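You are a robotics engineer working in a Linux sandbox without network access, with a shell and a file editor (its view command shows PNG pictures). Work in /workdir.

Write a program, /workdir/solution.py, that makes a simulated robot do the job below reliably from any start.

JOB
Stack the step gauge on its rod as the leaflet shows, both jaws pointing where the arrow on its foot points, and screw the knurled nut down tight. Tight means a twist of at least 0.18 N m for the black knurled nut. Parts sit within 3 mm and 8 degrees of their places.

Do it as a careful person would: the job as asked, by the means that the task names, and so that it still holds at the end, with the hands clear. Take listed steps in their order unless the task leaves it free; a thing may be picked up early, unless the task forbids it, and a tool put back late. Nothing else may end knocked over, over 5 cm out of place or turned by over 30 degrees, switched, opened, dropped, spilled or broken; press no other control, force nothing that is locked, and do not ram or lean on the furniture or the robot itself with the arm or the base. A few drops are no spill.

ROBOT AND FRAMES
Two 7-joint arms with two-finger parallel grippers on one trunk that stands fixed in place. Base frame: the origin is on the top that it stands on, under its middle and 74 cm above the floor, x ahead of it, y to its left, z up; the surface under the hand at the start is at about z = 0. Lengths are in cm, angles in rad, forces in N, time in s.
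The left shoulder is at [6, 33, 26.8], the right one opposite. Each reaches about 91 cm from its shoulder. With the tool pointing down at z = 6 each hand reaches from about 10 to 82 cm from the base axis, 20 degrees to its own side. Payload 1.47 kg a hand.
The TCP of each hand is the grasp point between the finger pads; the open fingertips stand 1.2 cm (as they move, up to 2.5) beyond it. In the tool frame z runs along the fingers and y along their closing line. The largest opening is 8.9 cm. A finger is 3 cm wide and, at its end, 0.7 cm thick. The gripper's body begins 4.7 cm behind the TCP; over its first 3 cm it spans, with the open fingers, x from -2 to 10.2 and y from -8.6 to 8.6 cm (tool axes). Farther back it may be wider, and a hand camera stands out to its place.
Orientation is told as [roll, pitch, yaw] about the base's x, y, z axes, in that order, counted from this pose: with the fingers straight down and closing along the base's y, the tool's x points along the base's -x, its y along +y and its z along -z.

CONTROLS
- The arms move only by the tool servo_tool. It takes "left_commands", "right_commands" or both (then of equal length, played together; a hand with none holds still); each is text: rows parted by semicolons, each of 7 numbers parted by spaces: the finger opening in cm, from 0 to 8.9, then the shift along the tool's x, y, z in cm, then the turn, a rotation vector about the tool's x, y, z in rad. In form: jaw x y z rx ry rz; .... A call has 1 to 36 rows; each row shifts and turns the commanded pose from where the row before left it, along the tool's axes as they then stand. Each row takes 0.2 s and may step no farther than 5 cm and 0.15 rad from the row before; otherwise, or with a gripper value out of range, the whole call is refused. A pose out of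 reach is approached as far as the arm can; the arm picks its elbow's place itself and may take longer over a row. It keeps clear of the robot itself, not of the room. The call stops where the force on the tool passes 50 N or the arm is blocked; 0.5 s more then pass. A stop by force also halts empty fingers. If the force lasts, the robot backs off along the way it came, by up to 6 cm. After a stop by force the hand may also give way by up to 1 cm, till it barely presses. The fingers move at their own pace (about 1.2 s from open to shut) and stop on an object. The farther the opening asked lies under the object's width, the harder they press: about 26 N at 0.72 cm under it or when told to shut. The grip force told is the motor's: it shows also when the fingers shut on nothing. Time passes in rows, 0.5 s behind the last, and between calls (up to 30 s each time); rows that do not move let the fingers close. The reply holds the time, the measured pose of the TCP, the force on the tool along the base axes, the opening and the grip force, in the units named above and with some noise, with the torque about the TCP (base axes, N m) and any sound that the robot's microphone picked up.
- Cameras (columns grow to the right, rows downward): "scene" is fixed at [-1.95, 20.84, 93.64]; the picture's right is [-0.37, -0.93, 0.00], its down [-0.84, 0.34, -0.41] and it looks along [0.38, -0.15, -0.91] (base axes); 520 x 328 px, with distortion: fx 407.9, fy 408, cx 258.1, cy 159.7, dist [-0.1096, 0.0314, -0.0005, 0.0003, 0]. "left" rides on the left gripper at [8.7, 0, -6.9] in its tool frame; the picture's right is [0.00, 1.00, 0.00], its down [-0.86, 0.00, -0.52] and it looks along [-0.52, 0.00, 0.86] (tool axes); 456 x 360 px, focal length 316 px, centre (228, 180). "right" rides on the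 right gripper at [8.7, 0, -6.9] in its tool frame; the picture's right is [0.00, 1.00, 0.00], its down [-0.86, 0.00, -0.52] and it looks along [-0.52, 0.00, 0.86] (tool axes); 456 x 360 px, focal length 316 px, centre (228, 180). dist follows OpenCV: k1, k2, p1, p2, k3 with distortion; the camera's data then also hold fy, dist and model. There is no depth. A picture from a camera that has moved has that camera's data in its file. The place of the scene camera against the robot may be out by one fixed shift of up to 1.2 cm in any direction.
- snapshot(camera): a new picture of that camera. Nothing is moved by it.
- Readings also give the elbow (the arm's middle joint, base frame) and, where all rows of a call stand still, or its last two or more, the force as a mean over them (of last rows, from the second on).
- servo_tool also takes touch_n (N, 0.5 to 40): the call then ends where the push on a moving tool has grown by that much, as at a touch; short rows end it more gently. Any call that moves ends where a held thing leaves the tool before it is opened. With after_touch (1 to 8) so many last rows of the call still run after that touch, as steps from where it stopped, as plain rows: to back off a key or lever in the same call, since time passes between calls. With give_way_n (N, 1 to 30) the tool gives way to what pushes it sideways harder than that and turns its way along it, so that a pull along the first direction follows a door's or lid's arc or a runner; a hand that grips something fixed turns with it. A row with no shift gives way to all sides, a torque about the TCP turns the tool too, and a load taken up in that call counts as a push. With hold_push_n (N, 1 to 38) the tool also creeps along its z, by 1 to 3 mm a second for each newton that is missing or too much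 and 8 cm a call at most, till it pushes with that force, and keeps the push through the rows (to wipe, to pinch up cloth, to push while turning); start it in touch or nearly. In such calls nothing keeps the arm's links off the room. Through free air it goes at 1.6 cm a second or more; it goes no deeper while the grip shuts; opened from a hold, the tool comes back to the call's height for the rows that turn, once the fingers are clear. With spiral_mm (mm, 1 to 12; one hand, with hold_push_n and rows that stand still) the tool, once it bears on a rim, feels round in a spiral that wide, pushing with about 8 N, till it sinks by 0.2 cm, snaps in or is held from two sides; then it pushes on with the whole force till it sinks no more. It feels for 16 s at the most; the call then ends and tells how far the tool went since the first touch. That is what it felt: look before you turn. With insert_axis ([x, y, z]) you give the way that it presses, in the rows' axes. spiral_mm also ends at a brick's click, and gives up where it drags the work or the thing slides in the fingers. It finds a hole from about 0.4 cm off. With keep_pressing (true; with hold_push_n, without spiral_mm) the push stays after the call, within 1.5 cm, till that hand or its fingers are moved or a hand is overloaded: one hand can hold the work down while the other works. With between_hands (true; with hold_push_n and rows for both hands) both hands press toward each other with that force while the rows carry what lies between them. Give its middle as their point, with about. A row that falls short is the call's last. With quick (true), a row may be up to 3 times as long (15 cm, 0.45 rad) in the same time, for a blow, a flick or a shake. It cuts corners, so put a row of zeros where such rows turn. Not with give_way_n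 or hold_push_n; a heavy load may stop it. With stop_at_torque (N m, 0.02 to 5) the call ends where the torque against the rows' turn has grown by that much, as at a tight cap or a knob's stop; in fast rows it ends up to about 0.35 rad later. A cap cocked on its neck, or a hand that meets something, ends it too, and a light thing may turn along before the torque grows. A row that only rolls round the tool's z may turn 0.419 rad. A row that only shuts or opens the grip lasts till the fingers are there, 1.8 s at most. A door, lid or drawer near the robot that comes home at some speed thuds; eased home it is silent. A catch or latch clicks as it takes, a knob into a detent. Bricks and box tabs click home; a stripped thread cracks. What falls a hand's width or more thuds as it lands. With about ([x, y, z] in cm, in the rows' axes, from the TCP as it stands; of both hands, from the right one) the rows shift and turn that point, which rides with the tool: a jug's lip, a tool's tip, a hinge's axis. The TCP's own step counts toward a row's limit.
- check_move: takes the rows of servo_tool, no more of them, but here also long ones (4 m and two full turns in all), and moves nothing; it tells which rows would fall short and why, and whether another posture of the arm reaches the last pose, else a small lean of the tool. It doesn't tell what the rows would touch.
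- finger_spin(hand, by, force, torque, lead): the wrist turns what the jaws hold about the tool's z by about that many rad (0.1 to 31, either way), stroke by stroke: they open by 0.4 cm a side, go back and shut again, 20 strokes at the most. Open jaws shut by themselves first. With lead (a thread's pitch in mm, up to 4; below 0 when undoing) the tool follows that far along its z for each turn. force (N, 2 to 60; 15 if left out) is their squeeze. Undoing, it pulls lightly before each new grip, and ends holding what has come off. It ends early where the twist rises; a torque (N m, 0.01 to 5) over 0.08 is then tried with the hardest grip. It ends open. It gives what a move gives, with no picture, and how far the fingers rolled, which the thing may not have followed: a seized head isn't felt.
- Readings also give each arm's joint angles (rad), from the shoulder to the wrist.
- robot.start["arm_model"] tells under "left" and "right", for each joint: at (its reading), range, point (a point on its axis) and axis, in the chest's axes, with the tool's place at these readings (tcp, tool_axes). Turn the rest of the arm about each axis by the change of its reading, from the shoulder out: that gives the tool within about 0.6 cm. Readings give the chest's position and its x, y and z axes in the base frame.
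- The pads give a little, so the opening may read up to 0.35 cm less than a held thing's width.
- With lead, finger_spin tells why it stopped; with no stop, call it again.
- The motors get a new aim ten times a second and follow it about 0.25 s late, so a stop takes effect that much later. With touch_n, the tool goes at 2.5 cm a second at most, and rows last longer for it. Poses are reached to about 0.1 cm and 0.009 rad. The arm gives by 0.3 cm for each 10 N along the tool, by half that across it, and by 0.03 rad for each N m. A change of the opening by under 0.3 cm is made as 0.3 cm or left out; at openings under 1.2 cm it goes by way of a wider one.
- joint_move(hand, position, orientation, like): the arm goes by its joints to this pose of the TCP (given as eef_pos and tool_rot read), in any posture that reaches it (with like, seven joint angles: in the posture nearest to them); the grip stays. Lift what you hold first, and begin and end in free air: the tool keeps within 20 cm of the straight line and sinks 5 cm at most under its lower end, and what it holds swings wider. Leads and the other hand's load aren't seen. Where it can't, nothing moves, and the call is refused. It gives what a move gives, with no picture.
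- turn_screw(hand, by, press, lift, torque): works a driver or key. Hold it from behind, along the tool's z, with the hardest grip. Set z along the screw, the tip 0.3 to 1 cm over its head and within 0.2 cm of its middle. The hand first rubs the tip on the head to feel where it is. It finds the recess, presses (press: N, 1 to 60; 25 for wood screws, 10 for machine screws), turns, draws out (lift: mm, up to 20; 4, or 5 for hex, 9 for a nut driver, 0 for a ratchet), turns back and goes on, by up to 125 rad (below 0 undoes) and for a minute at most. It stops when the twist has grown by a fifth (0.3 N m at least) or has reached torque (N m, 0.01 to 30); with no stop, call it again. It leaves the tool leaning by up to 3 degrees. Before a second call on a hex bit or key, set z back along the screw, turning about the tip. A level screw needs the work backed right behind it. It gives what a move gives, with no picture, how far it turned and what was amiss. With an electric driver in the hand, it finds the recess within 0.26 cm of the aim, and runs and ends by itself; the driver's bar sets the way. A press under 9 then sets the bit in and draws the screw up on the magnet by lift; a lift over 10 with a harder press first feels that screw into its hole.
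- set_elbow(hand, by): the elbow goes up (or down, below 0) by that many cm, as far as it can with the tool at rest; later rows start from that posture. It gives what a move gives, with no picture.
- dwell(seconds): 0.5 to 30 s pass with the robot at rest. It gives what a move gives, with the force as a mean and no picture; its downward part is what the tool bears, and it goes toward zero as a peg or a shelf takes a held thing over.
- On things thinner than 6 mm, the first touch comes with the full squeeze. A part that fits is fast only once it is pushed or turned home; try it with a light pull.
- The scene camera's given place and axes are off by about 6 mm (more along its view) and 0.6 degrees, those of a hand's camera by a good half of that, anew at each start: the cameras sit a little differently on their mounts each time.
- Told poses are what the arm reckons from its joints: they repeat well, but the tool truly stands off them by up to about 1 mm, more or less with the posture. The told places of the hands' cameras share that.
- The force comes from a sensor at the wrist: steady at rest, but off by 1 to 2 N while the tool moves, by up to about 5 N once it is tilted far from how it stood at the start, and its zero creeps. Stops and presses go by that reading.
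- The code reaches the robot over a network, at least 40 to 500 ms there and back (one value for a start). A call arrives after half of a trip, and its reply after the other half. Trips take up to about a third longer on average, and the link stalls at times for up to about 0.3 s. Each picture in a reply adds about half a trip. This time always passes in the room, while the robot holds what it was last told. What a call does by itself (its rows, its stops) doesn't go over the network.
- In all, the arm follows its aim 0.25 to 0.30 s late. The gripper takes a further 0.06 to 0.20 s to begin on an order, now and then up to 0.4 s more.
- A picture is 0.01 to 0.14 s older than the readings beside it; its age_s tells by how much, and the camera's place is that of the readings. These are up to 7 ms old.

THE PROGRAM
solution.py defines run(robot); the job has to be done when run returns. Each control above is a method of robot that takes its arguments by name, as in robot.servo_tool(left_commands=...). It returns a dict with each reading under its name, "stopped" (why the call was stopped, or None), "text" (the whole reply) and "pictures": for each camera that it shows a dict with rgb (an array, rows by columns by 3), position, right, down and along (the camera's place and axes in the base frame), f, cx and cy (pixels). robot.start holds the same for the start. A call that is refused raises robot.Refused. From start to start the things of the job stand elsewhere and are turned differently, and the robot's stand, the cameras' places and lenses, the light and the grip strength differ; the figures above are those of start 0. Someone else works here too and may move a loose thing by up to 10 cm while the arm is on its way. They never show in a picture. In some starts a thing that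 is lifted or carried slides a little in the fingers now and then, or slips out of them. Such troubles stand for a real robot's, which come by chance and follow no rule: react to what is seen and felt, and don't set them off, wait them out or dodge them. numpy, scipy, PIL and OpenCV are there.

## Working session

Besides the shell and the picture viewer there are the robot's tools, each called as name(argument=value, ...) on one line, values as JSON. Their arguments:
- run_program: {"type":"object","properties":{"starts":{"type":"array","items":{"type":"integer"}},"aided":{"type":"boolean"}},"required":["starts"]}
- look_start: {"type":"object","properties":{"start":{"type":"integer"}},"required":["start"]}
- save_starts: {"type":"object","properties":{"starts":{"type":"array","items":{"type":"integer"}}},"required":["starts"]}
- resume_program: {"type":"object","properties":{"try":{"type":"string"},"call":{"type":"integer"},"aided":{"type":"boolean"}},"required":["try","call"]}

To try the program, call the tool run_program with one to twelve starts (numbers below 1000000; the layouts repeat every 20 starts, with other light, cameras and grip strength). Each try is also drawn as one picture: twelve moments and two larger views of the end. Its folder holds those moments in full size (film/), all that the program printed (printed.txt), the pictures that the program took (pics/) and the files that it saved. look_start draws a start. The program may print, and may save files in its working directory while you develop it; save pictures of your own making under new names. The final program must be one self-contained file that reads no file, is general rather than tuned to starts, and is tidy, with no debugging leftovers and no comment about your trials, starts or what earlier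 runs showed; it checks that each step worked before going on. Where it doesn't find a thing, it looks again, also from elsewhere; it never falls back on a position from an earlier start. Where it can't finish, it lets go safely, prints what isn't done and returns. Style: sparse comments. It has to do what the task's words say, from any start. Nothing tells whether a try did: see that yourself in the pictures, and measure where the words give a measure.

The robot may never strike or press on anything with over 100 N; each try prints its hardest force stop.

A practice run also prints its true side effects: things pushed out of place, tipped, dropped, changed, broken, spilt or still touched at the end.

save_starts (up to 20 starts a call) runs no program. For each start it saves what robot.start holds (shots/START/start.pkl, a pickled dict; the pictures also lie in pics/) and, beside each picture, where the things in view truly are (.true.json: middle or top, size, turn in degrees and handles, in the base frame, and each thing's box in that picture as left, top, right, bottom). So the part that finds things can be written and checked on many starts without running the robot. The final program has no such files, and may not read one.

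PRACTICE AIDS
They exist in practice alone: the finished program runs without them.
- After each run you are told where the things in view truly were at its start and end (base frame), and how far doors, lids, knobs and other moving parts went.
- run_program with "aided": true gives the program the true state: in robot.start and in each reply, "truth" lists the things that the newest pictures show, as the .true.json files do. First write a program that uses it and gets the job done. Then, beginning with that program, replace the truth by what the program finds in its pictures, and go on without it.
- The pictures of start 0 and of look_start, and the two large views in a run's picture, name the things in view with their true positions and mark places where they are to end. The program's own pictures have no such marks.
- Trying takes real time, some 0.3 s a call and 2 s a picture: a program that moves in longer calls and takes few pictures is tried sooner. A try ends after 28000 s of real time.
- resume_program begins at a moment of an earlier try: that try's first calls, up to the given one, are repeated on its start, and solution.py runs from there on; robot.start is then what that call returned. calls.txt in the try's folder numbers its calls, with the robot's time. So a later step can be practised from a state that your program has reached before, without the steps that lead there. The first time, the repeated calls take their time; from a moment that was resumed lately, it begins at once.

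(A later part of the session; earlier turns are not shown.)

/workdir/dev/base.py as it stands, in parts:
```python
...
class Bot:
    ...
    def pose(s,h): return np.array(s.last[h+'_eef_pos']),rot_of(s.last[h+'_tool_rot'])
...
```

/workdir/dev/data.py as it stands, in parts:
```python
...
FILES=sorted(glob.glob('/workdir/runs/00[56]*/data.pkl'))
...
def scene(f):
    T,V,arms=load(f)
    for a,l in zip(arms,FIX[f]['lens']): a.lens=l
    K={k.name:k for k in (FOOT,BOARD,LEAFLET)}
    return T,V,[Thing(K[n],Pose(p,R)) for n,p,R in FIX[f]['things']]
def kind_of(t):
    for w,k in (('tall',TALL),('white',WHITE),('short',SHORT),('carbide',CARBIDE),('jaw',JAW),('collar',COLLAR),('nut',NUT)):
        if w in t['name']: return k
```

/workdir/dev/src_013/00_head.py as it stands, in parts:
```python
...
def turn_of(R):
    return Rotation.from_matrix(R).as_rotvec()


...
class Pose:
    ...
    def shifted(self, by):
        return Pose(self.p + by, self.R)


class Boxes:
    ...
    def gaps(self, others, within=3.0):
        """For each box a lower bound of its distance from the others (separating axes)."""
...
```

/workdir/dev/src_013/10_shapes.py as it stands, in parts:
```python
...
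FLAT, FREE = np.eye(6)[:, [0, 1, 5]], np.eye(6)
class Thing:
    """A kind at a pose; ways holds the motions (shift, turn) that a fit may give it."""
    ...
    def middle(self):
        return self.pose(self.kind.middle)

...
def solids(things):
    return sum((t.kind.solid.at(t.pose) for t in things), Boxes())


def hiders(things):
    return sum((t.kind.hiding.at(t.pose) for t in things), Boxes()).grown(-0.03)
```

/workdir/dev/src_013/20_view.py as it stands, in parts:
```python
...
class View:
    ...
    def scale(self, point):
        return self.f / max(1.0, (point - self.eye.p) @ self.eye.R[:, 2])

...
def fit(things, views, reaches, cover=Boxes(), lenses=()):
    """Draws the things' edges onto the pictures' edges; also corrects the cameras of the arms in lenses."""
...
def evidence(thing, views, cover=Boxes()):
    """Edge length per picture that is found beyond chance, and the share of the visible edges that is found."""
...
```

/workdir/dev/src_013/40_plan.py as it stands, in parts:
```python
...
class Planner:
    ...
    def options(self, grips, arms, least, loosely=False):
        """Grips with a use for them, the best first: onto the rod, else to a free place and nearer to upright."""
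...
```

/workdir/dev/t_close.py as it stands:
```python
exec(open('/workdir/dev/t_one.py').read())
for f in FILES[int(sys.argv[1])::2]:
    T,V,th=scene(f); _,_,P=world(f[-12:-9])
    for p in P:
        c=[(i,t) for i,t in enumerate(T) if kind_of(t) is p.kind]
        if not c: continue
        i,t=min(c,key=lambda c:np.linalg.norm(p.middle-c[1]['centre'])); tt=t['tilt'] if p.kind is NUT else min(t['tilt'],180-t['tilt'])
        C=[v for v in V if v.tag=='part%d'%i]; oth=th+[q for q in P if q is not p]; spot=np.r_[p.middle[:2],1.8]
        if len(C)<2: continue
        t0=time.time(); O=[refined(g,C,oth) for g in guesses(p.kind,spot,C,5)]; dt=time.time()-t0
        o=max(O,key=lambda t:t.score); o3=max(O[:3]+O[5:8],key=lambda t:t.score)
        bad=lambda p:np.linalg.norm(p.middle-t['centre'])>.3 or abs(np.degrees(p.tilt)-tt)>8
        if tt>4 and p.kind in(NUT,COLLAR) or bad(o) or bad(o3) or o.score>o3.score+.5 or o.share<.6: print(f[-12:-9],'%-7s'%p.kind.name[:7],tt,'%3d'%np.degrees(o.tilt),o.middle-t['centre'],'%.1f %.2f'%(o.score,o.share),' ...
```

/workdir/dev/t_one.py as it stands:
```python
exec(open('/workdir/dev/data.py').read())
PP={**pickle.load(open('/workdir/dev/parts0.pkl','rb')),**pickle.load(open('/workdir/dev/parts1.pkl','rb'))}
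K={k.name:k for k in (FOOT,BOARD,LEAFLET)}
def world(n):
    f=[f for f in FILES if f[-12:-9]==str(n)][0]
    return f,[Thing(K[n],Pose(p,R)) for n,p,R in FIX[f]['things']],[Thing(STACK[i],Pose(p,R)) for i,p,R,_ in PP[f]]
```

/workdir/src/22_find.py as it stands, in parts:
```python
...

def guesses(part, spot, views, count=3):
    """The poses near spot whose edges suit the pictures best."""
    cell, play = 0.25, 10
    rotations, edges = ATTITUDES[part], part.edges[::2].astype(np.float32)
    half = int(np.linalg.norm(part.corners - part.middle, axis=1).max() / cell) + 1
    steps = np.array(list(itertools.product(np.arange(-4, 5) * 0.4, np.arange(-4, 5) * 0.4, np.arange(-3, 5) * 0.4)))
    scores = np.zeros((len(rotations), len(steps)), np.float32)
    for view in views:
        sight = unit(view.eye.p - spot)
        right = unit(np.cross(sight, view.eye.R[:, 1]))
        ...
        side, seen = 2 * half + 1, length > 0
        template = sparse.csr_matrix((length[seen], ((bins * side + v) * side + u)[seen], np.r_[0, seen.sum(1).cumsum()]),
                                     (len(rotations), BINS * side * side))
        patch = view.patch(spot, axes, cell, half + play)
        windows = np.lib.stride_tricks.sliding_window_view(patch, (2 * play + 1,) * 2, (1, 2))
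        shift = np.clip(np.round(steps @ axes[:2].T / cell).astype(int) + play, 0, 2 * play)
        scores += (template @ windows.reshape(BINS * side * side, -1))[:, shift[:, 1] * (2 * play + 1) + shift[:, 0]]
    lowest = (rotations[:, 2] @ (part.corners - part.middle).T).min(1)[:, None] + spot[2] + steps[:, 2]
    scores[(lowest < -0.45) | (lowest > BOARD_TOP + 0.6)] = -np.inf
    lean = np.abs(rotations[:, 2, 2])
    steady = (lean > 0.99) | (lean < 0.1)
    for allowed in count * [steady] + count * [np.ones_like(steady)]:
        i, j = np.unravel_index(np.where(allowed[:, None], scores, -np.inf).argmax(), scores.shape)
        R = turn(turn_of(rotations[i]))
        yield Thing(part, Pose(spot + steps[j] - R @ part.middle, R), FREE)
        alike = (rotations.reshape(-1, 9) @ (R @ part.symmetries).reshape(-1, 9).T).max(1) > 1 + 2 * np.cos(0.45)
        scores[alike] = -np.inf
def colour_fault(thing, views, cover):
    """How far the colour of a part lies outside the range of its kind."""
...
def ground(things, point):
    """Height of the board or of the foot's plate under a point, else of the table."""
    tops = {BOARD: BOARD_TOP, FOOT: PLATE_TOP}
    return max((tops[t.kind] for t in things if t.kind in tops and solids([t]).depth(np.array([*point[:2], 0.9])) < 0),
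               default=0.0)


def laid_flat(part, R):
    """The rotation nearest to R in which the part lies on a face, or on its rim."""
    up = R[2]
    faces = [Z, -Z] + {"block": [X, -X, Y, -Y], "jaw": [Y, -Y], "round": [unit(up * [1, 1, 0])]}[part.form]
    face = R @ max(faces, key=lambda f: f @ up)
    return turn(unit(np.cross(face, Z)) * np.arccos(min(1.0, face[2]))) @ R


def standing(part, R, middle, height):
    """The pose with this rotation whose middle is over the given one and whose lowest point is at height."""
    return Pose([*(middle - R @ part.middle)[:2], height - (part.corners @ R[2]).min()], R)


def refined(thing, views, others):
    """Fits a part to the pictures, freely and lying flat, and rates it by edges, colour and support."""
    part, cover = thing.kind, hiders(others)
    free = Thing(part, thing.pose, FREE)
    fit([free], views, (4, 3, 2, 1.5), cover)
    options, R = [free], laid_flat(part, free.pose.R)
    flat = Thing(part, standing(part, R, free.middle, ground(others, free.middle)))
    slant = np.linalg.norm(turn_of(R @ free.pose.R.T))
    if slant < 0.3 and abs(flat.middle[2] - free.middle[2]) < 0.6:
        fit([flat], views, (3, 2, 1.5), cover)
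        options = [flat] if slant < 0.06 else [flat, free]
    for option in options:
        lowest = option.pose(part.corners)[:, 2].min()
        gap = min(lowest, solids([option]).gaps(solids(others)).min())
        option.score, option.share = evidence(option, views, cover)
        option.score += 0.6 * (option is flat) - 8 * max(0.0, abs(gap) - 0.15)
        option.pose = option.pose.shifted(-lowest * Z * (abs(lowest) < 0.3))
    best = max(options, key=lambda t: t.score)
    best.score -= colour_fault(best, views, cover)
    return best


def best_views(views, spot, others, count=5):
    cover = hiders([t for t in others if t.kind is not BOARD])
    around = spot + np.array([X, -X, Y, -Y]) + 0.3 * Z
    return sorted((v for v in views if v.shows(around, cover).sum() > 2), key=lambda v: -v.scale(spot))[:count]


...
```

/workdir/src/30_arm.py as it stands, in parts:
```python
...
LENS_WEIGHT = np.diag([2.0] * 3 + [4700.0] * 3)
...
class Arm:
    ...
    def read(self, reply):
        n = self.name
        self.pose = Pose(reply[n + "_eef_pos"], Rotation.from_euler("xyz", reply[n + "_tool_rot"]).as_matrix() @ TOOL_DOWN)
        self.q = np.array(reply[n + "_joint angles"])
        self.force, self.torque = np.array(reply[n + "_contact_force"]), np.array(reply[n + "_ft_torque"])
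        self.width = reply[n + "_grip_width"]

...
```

```bash
cd /workdir; export OMP_NUM_THREADS=1 OPENBLAS_NUM_THREADS=1; python3 - <<'E'
f='src/22_find.py'; s=open(f).read()
a='''    free = Thing(part, thing.pose, FREE)
    fit([free], views, (4, 3, 2, 1.5), cover)
'''
b='''    near, far = Thing(part, thing.pose, FREE), Thing(part, thing.pose, FREE)
    fit([far], views, np.array([0.6, 0.45, 0.3]) * views[0].scale(thing.middle), cover)
    for start in (near, far):
        fit([start], views, (4, 3, 2, 1.5), cover)
    free = max(near, far, key=lambda t: evidence(t, views, cover)[0])
'''
assert a in s; s=s.replace(a,b); open(f,'w').write(s)
E
python3 dev/t_close.py 0 > /tmp/0 & python3 dev/t_close.py 1 > /tmp/1; wait; cat /tmp/0 /tmp/1
```

```text
101 nut     90  89 [ 0.05  0.04 -0.02] 6.9 0.71   [ 7  1  5  2  3  3  0 -1  3  2] 0.3s
101 collar  59  57 [-0.02  0.15 -0.02] 5.4 0.84   [ 0  2 -1  1  4  5 -1  0  1 -1] 0.3s
105 collar  90  89 [ 0.02  0.05 -0.01] 4.8 0.73   [ 5  2  1  1 -1  2 -1 -1  0  1] 0.3s
109 nut     90  90 [-0.09  0.07 -0.01] 8.3 0.77   [ 8  5 -1  2  0 -3  3  1  3  0] 0.3s
109 collar  90  89 [-0.1   0.07 -0.01] 4.7 0.72   [ 5 -3  5 -3 -3 -6 -4 -6 -3 -3] 0.3s
111 nut     40  38 [-0.07  0.08  0.01] 7.4 0.78   [ 4  3  2  0 -1  7  4  6  2  3] 0.3s
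102 20 mm c 90  90 [-0.14  0.03  0.  ] 5.5 0.59   [ 5  3  1  0 -1  3  2 -2 -3  1] 0.4s
102 nut     90  90 [ 0.13  0.07 -0.01] 3.5 0.54  BAD3 [ 1  2  1  4 -5  2  2 -7  1 -3] 0.3s
104 collar  90  89 [-0.09 -0.08 -0.02] 5.6 0.75   [ 6  1  1 -2  5  2  0  0  1  1] 0.3s
106 nut     10  12 [ 0.09  0.08 -0.14] 9.1 0.88   [ 9  5 -1 -4 -3  7  2  9  0 -2] 0.3s
108 jaw     26  27 [0.15 0.24 0.49] 7.7 0.66 BAD BAD3 [  8  -3  -6  -9 -12   6   6  -3   4  -7] 0.5s
108 20 mm c 46  37 [-0.24 -0.04 -0.11] 2.9 0.48 BAD BAD3 [ 1  0 -3 -3 -2  3 -5 -1 -1  0] 0.3s
108 nut     52  53 [0.09 0.16 0.54] 6.4 0.72 BAD BAD3 [ 3  2  0 -9 -1  6  3  2 -4  3] 0.3s
110 15 mm s 90  89 [-1.94 -1.5  -0.  ] -2.2 0.17 BAD BAD3 [ -9  -2  -8  -7  -5  -6  -5  -7  -6 -10] 0.4s
110 nut     90  90 [ 0.06  0.01 -0.01] 3.5 0.53   [ 4  3 -1 -1  0  1  2 -2  0  0] 0.3s
112 collar  90  89 [ 0.05  0.04 -0.02] 4.0 0.84   [ 4 -3 -2 -7 -1  2 -3 -2 -4 -3] 0.3s
```

```bash
cd /workdir; export OMP_NUM_THREADS=1 OPENBLAS_NUM_THREADS=1; cat > dev/t_lens.py <<'E'
exec(open('/workdir/dev/t_one.py').read())
for f in FILES[int(sys.argv[1])::2]:
    T,V,th=scene(f); _,_,P=world(f[-12:-9]); arms=list({v.arm.name:v.arm for v in V}.values())
    old=[a.lens for a in arms]
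    for a in arms: a.lens=np.zeros(6); a.lens_weight=LENS_WEIGHT
    S=[v for v in V if v.tag in('over','side','foot')]
    fit(th[:3],S,(10,8,6,4,3,2,2),lenses=arms); l1=[a.lens for a in arms]
    W=[v for v in V if v.tag in('over','side')]
    P=[refined(p,best_views(W,p.middle,th) or W,th+[q for q in P if q is not p]) for p in P]
    fit(th[:3]+P,S,(2,1.5),lenses=arms)
    E={a.name:[] for a in arms}
    for p in P:
        c=[(i,t) for i,t in enumerate(T) if kind_of(t) is p.kind]
        if not c: continue
        i,t=min(c,key=lambda c:np.linalg.norm(p.middle-c[1]['centre'])); C=[v for v in V if v.tag=='part%d'%i]
        if len(C)<2: continue
        cov=hiders(th+[q for q in P if q is not p]); c=Thing(p.kind,p.pose,FREE); fit([c],C,(10,7,5,3,2,1.5),cov); s,sh=evidence(c,C,cov)
        if sh>.65: E[C[0].arm.name].append(c.middle-t['centre'])
    for a,o,l in zip(arms,old,l1): print(f[-12:-9],a.name[0],o[:3],a.lens[:3],np.degrees(a.lens[3:]),'sd',np.sqrt(np.diag(np.linalg.inv(a.lens_weight)))[:3],'z err',np.array(E[a.name]).reshape(-1,3)[:,2])
E
python3 dev/t_lens.py 0 > /tmp/0 & python3 dev/t_lens.py 1 > /tmp/1; wait; cat /tmp/0 /tmp/1
```

```text
101 r [ 0.31 -0.02  0.21] [ 0.33 -0.05  0.18] [ 0.28  0.3  -0.13] sd [0.03 0.03 0.02] z err [0.13 0.14]
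101 l [ 0.18 -0.14  0.44] [ 0.17 -0.11  0.44] [-0.09  0.21  0.19] sd [0.02 0.03 0.02] z err [-0.04]
103 r [ 0.05  0.06 -0.16] [ 0.06  0.09 -0.17] [-0.31 -0.06 -0.  ] sd [0.03 0.04 0.02] z err [0.1]
103 l [ 0.29 -0.71 -0.05] [ 0.28 -0.71 -0.09] [-0.74 -0.35  0.06] sd [0.03 0.03 0.02] z err [0.05]
105 r [-0.11  0.02 -0.78] [-0.14  0.03 -0.78] [-0.22  0.11 -0.11] sd [0.03 0.04 0.03] z err [-0.03]
105 l [-0.3  -0.34  0.07] [-0.3  -0.32  0.06] [-0.07 -0.41  0.34] sd [0.02 0.03 0.02] z err []
107 r [ 0.37  0.03 -0.31] [ 0.39  0.07 -0.32] [ 0.08  0.07 -0.1 ] sd [0.02 0.03 0.02] z err [-0.07]
107 l [ 0.   -0.11  0.18] [ 0.01 -0.09  0.18] [-0.48 -0.17 -0.1 ] sd [0.02 0.03 0.02] z err [-0.16]
109 r [0.01 0.11 0.32] [0.02 0.12 0.32] [-0.23  0.04  0.45] sd [0.03 0.03 0.02] z err [-0.06 -0.06]
109 l [ 0.06 -0.36 -0.43] [ 0.06 -0.34 -0.44] [ 0.15 -0.27 -0.04] sd [0.02 0.03 0.02] z err [-0.06]
111 r [-0.08  0.14  0.12] [-0.05  0.18  0.11] [-0.15  0.32  0.24] sd [0.03 0.03 0.02] z err [0.05]
111 l [ 0.12 -0.25  0.51] [ 0.12 -0.21  0.51] [0.39 0.28 0.33] sd [0.02 0.03 0.02] z err [-0.04 -0.08]
114 r [0.09 0.3  0.18] [0.08 0.31 0.17] [ 0.49 -0.09  0.11] sd [0.02 0.02 0.02] z err [-0.05]
114 l [ 0.18 -0.34 -0.66] [ 0.19 -0.33 -0.68] [ 0.04 -0.08  0.07] sd [0.02 0.03 0.02] z err [-0.03 -0.06]
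102 r [-0.03 -0.08 -0.2 ] [-0.05 -0.07 -0.21] [-0.61  0.08 -0.  ] sd [0.02 0.03 0.02] z err [-0.36]
102 l [ 0.11 -0.38  0.15] [ 0.09 -0.35  0.14] [0.06 0.15 0.01] sd [0.02 0.03 0.02] z err [-0.11 -0.2 ]
104 r [-0.19 -0.01 -0.18] [-0.19 -0.01 -0.18] [-0.03 -0.19  0.07] sd [0.03 0.03 0.02] z err [-0.02 -0.02]
104 l [ 0.47 -0.11  0.22] [ 0.49 -0.08  0.19] [-0.67 -0.12  0.54] sd [0.02 0.03 0.02] z err [-0.15 -0.07]
106 r [ 0.24 -0.36  0.45] [ 0.24 -0.37  0.45] [-0.2   0.08 -0.2 ] sd [0.03 0.03 0.02] z err [-0.13]
106 l [ 0.07 -0.03 -0.15] [ 0.07 -0.06 -0.16] [-0.51  0.22 -0.32] sd [0.02 0.03 0.02] z err [-0.01]
108 r [0.3  0.19 0.74] [0.29 0.11 0.75] [0.47 0.   0.26] sd [0.03 0.03 0.03] z err [0.48 0.43]
108 l [ 0.12 -0.23  0.46] [ 0.12 -0.16  0.46] [ 0.15  0.24 -0.06] sd [0.02 0.03 0.02] z err [-0.02]
110 r [ 0.29 -0.22  0.37] [ 0.32 -0.21  0.33] [-0.3  -0.05 -0.22] sd [0.03 0.03 0.02] z err [-0.21]
110 l [ 0.14  0.04 -0.13] [ 0.12  0.03 -0.14] [ 0.   -0.36 -0.54] sd [0.02 0.03 0.02] z err [-0.07 -0.06]
112 r [0.15 0.18 0.06] [0.15 0.17 0.05] [0.07 0.16 0.19] sd [0.02 0.02 0.02] z err [-0.03]
112 l [-0.07  0.23  0.32] [-0.07  0.24  0.32] [-0.25 -0.41 -0.  ] sd [0.03 0.04 0.02] z err [-0.12 -0.16]
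118 r [-0.01 -0.27  0.11] [-0.   -0.26  0.1 ] [-0.57 -0.02 -0.44] sd [0.03 0.03 0.02] z err []
118 l [-0.05 -0.03 -0.02] [-0.05 -0.02 -0.03] [-0.4   0.16  0.2 ] sd [0.02 0.03 0.02] z err [-0.09 -0.15 -0.08]
```

```bash
cd /workdir; export OMP_NUM_THREADS=1 OPENBLAS_NUM_THREADS=1; grep -l '"dist"' shots/*/pics/*left*.json shots/*/pics/*right*.json runs/013*/pics/000*left.json 2>/dev/null | wc -l; python3 - <<'E'
f='src/22_find.py'; s=open(f).read()
a=s.index("    options, R = [free], laid_flat"); b=s.index("def best_views")
s=s[:a]+'''    options, R = [free], laid_flat(part, free.pose.R)
    flat = Thing(part, standing(part, R, free.middle, ground(others, free.middle)))
    slant = np.linalg.norm(turn_of(R @ free.pose.R.T))
    if slant < 0.3 and abs(flat.middle[2] - free.middle[2]) < 0.6:
        fit([flat], views, (3, 2, 1.5), cover)
        options.append(flat)
    for option in options:
        lowest = option.pose(part.corners)[:, 2].min()
        gap = min(lowest, solids([option]).gaps(solids(others)).min())
        option.score, option.share = evidence(option, views, cover)
        option.score += 0.6 * (option is flat) - 6 * max(0.0, abs(gap) - 0.2)
        option.pose = option.pose.shifted(-lowest * Z * (abs(lowest) < 0.3))
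    best = max(options, key=lambda t: t.score)
    if slant < 0.06:
        options[-1].score, options[-1].share, best = best.score, best.share, options[-1]
    best.score -= colour_fault(best, views, cover)
    return best


'''+s[b:]
s=s.replace("def guesses(part, spot, views, count=3):","def guesses(part, spot, views, count=4):").replace("(lowest < -0.45)","(lowest < -0.6)")
s=s.replace('"""The poses near spot whose edges suit the pictures best."""','"""The poses near spot whose edges suit the pictures best: so many level ones, and so many of any lean."""')
open(f,'w').write(s)
E
python3 dev/t_close.py 0 > /tmp/0 & python3 dev/t_close.py 1 > /tmp/1; wait; cat /tmp/0 /tmp/1 | grep "BAD\|nut"
```

```text
0
101 nut     90  89 [ 0.05  0.04 -0.02] 7.3 0.78   [7 1 5 2 3 3 0 0 3 2] 0.3s
109 nut     90  90 [-0.09  0.07 -0.01] 8.4 0.81   [ 8  5  0  2  0 -1  2  3  1  3] 0.3s
111 nut     40  38 [-0.07  0.08  0.01] 7.4 0.78   [ 4  3  2  0 -1  7  4  6  4  2] 0.3s
102 nut     90  90 [ 0.13  0.07 -0.01] 6.4 0.82  BAD3 [ 1  2  1  6 -3  2  2 -5  1 -2] 0.3s
106 nut     10  12 [ 0.09  0.08 -0.14] 9.1 0.88   [ 9  6 -1 -3 -2  8  3  9  1 -1] 0.3s
108 jaw     26  27 [0.15 0.24 0.49] 8.3 0.66 BAD BAD3 [ 8 -2 -4 -6 -8  7  7 -1  4 -4] 0.5s
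108 20 mm c 46  37 [-0.24 -0.04 -0.11] 2.9 0.48 BAD BAD3 [ 1  0 -2 -2 -2  3 -3  0 -3 -1] 0.3s
108 nut     52  53 [0.09 0.16 0.54] 6.5 0.72 BAD BAD3 [ 4  3  0 -7  0  7  4  3 -2  3] 0.3s
110 15 mm s 90  89 [-1.94 -1.5  -0.  ] -2.2 0.17 BAD BAD3 [-7 -2 -6 -6 -4 -4 -4 -5 -5 -8] 0.4s
110 nut     90  90 [ 0.09  0.15 -0.02] 4.3 0.68   [4 4 0 0 0 1 2 0 0 1] 0.3s
```

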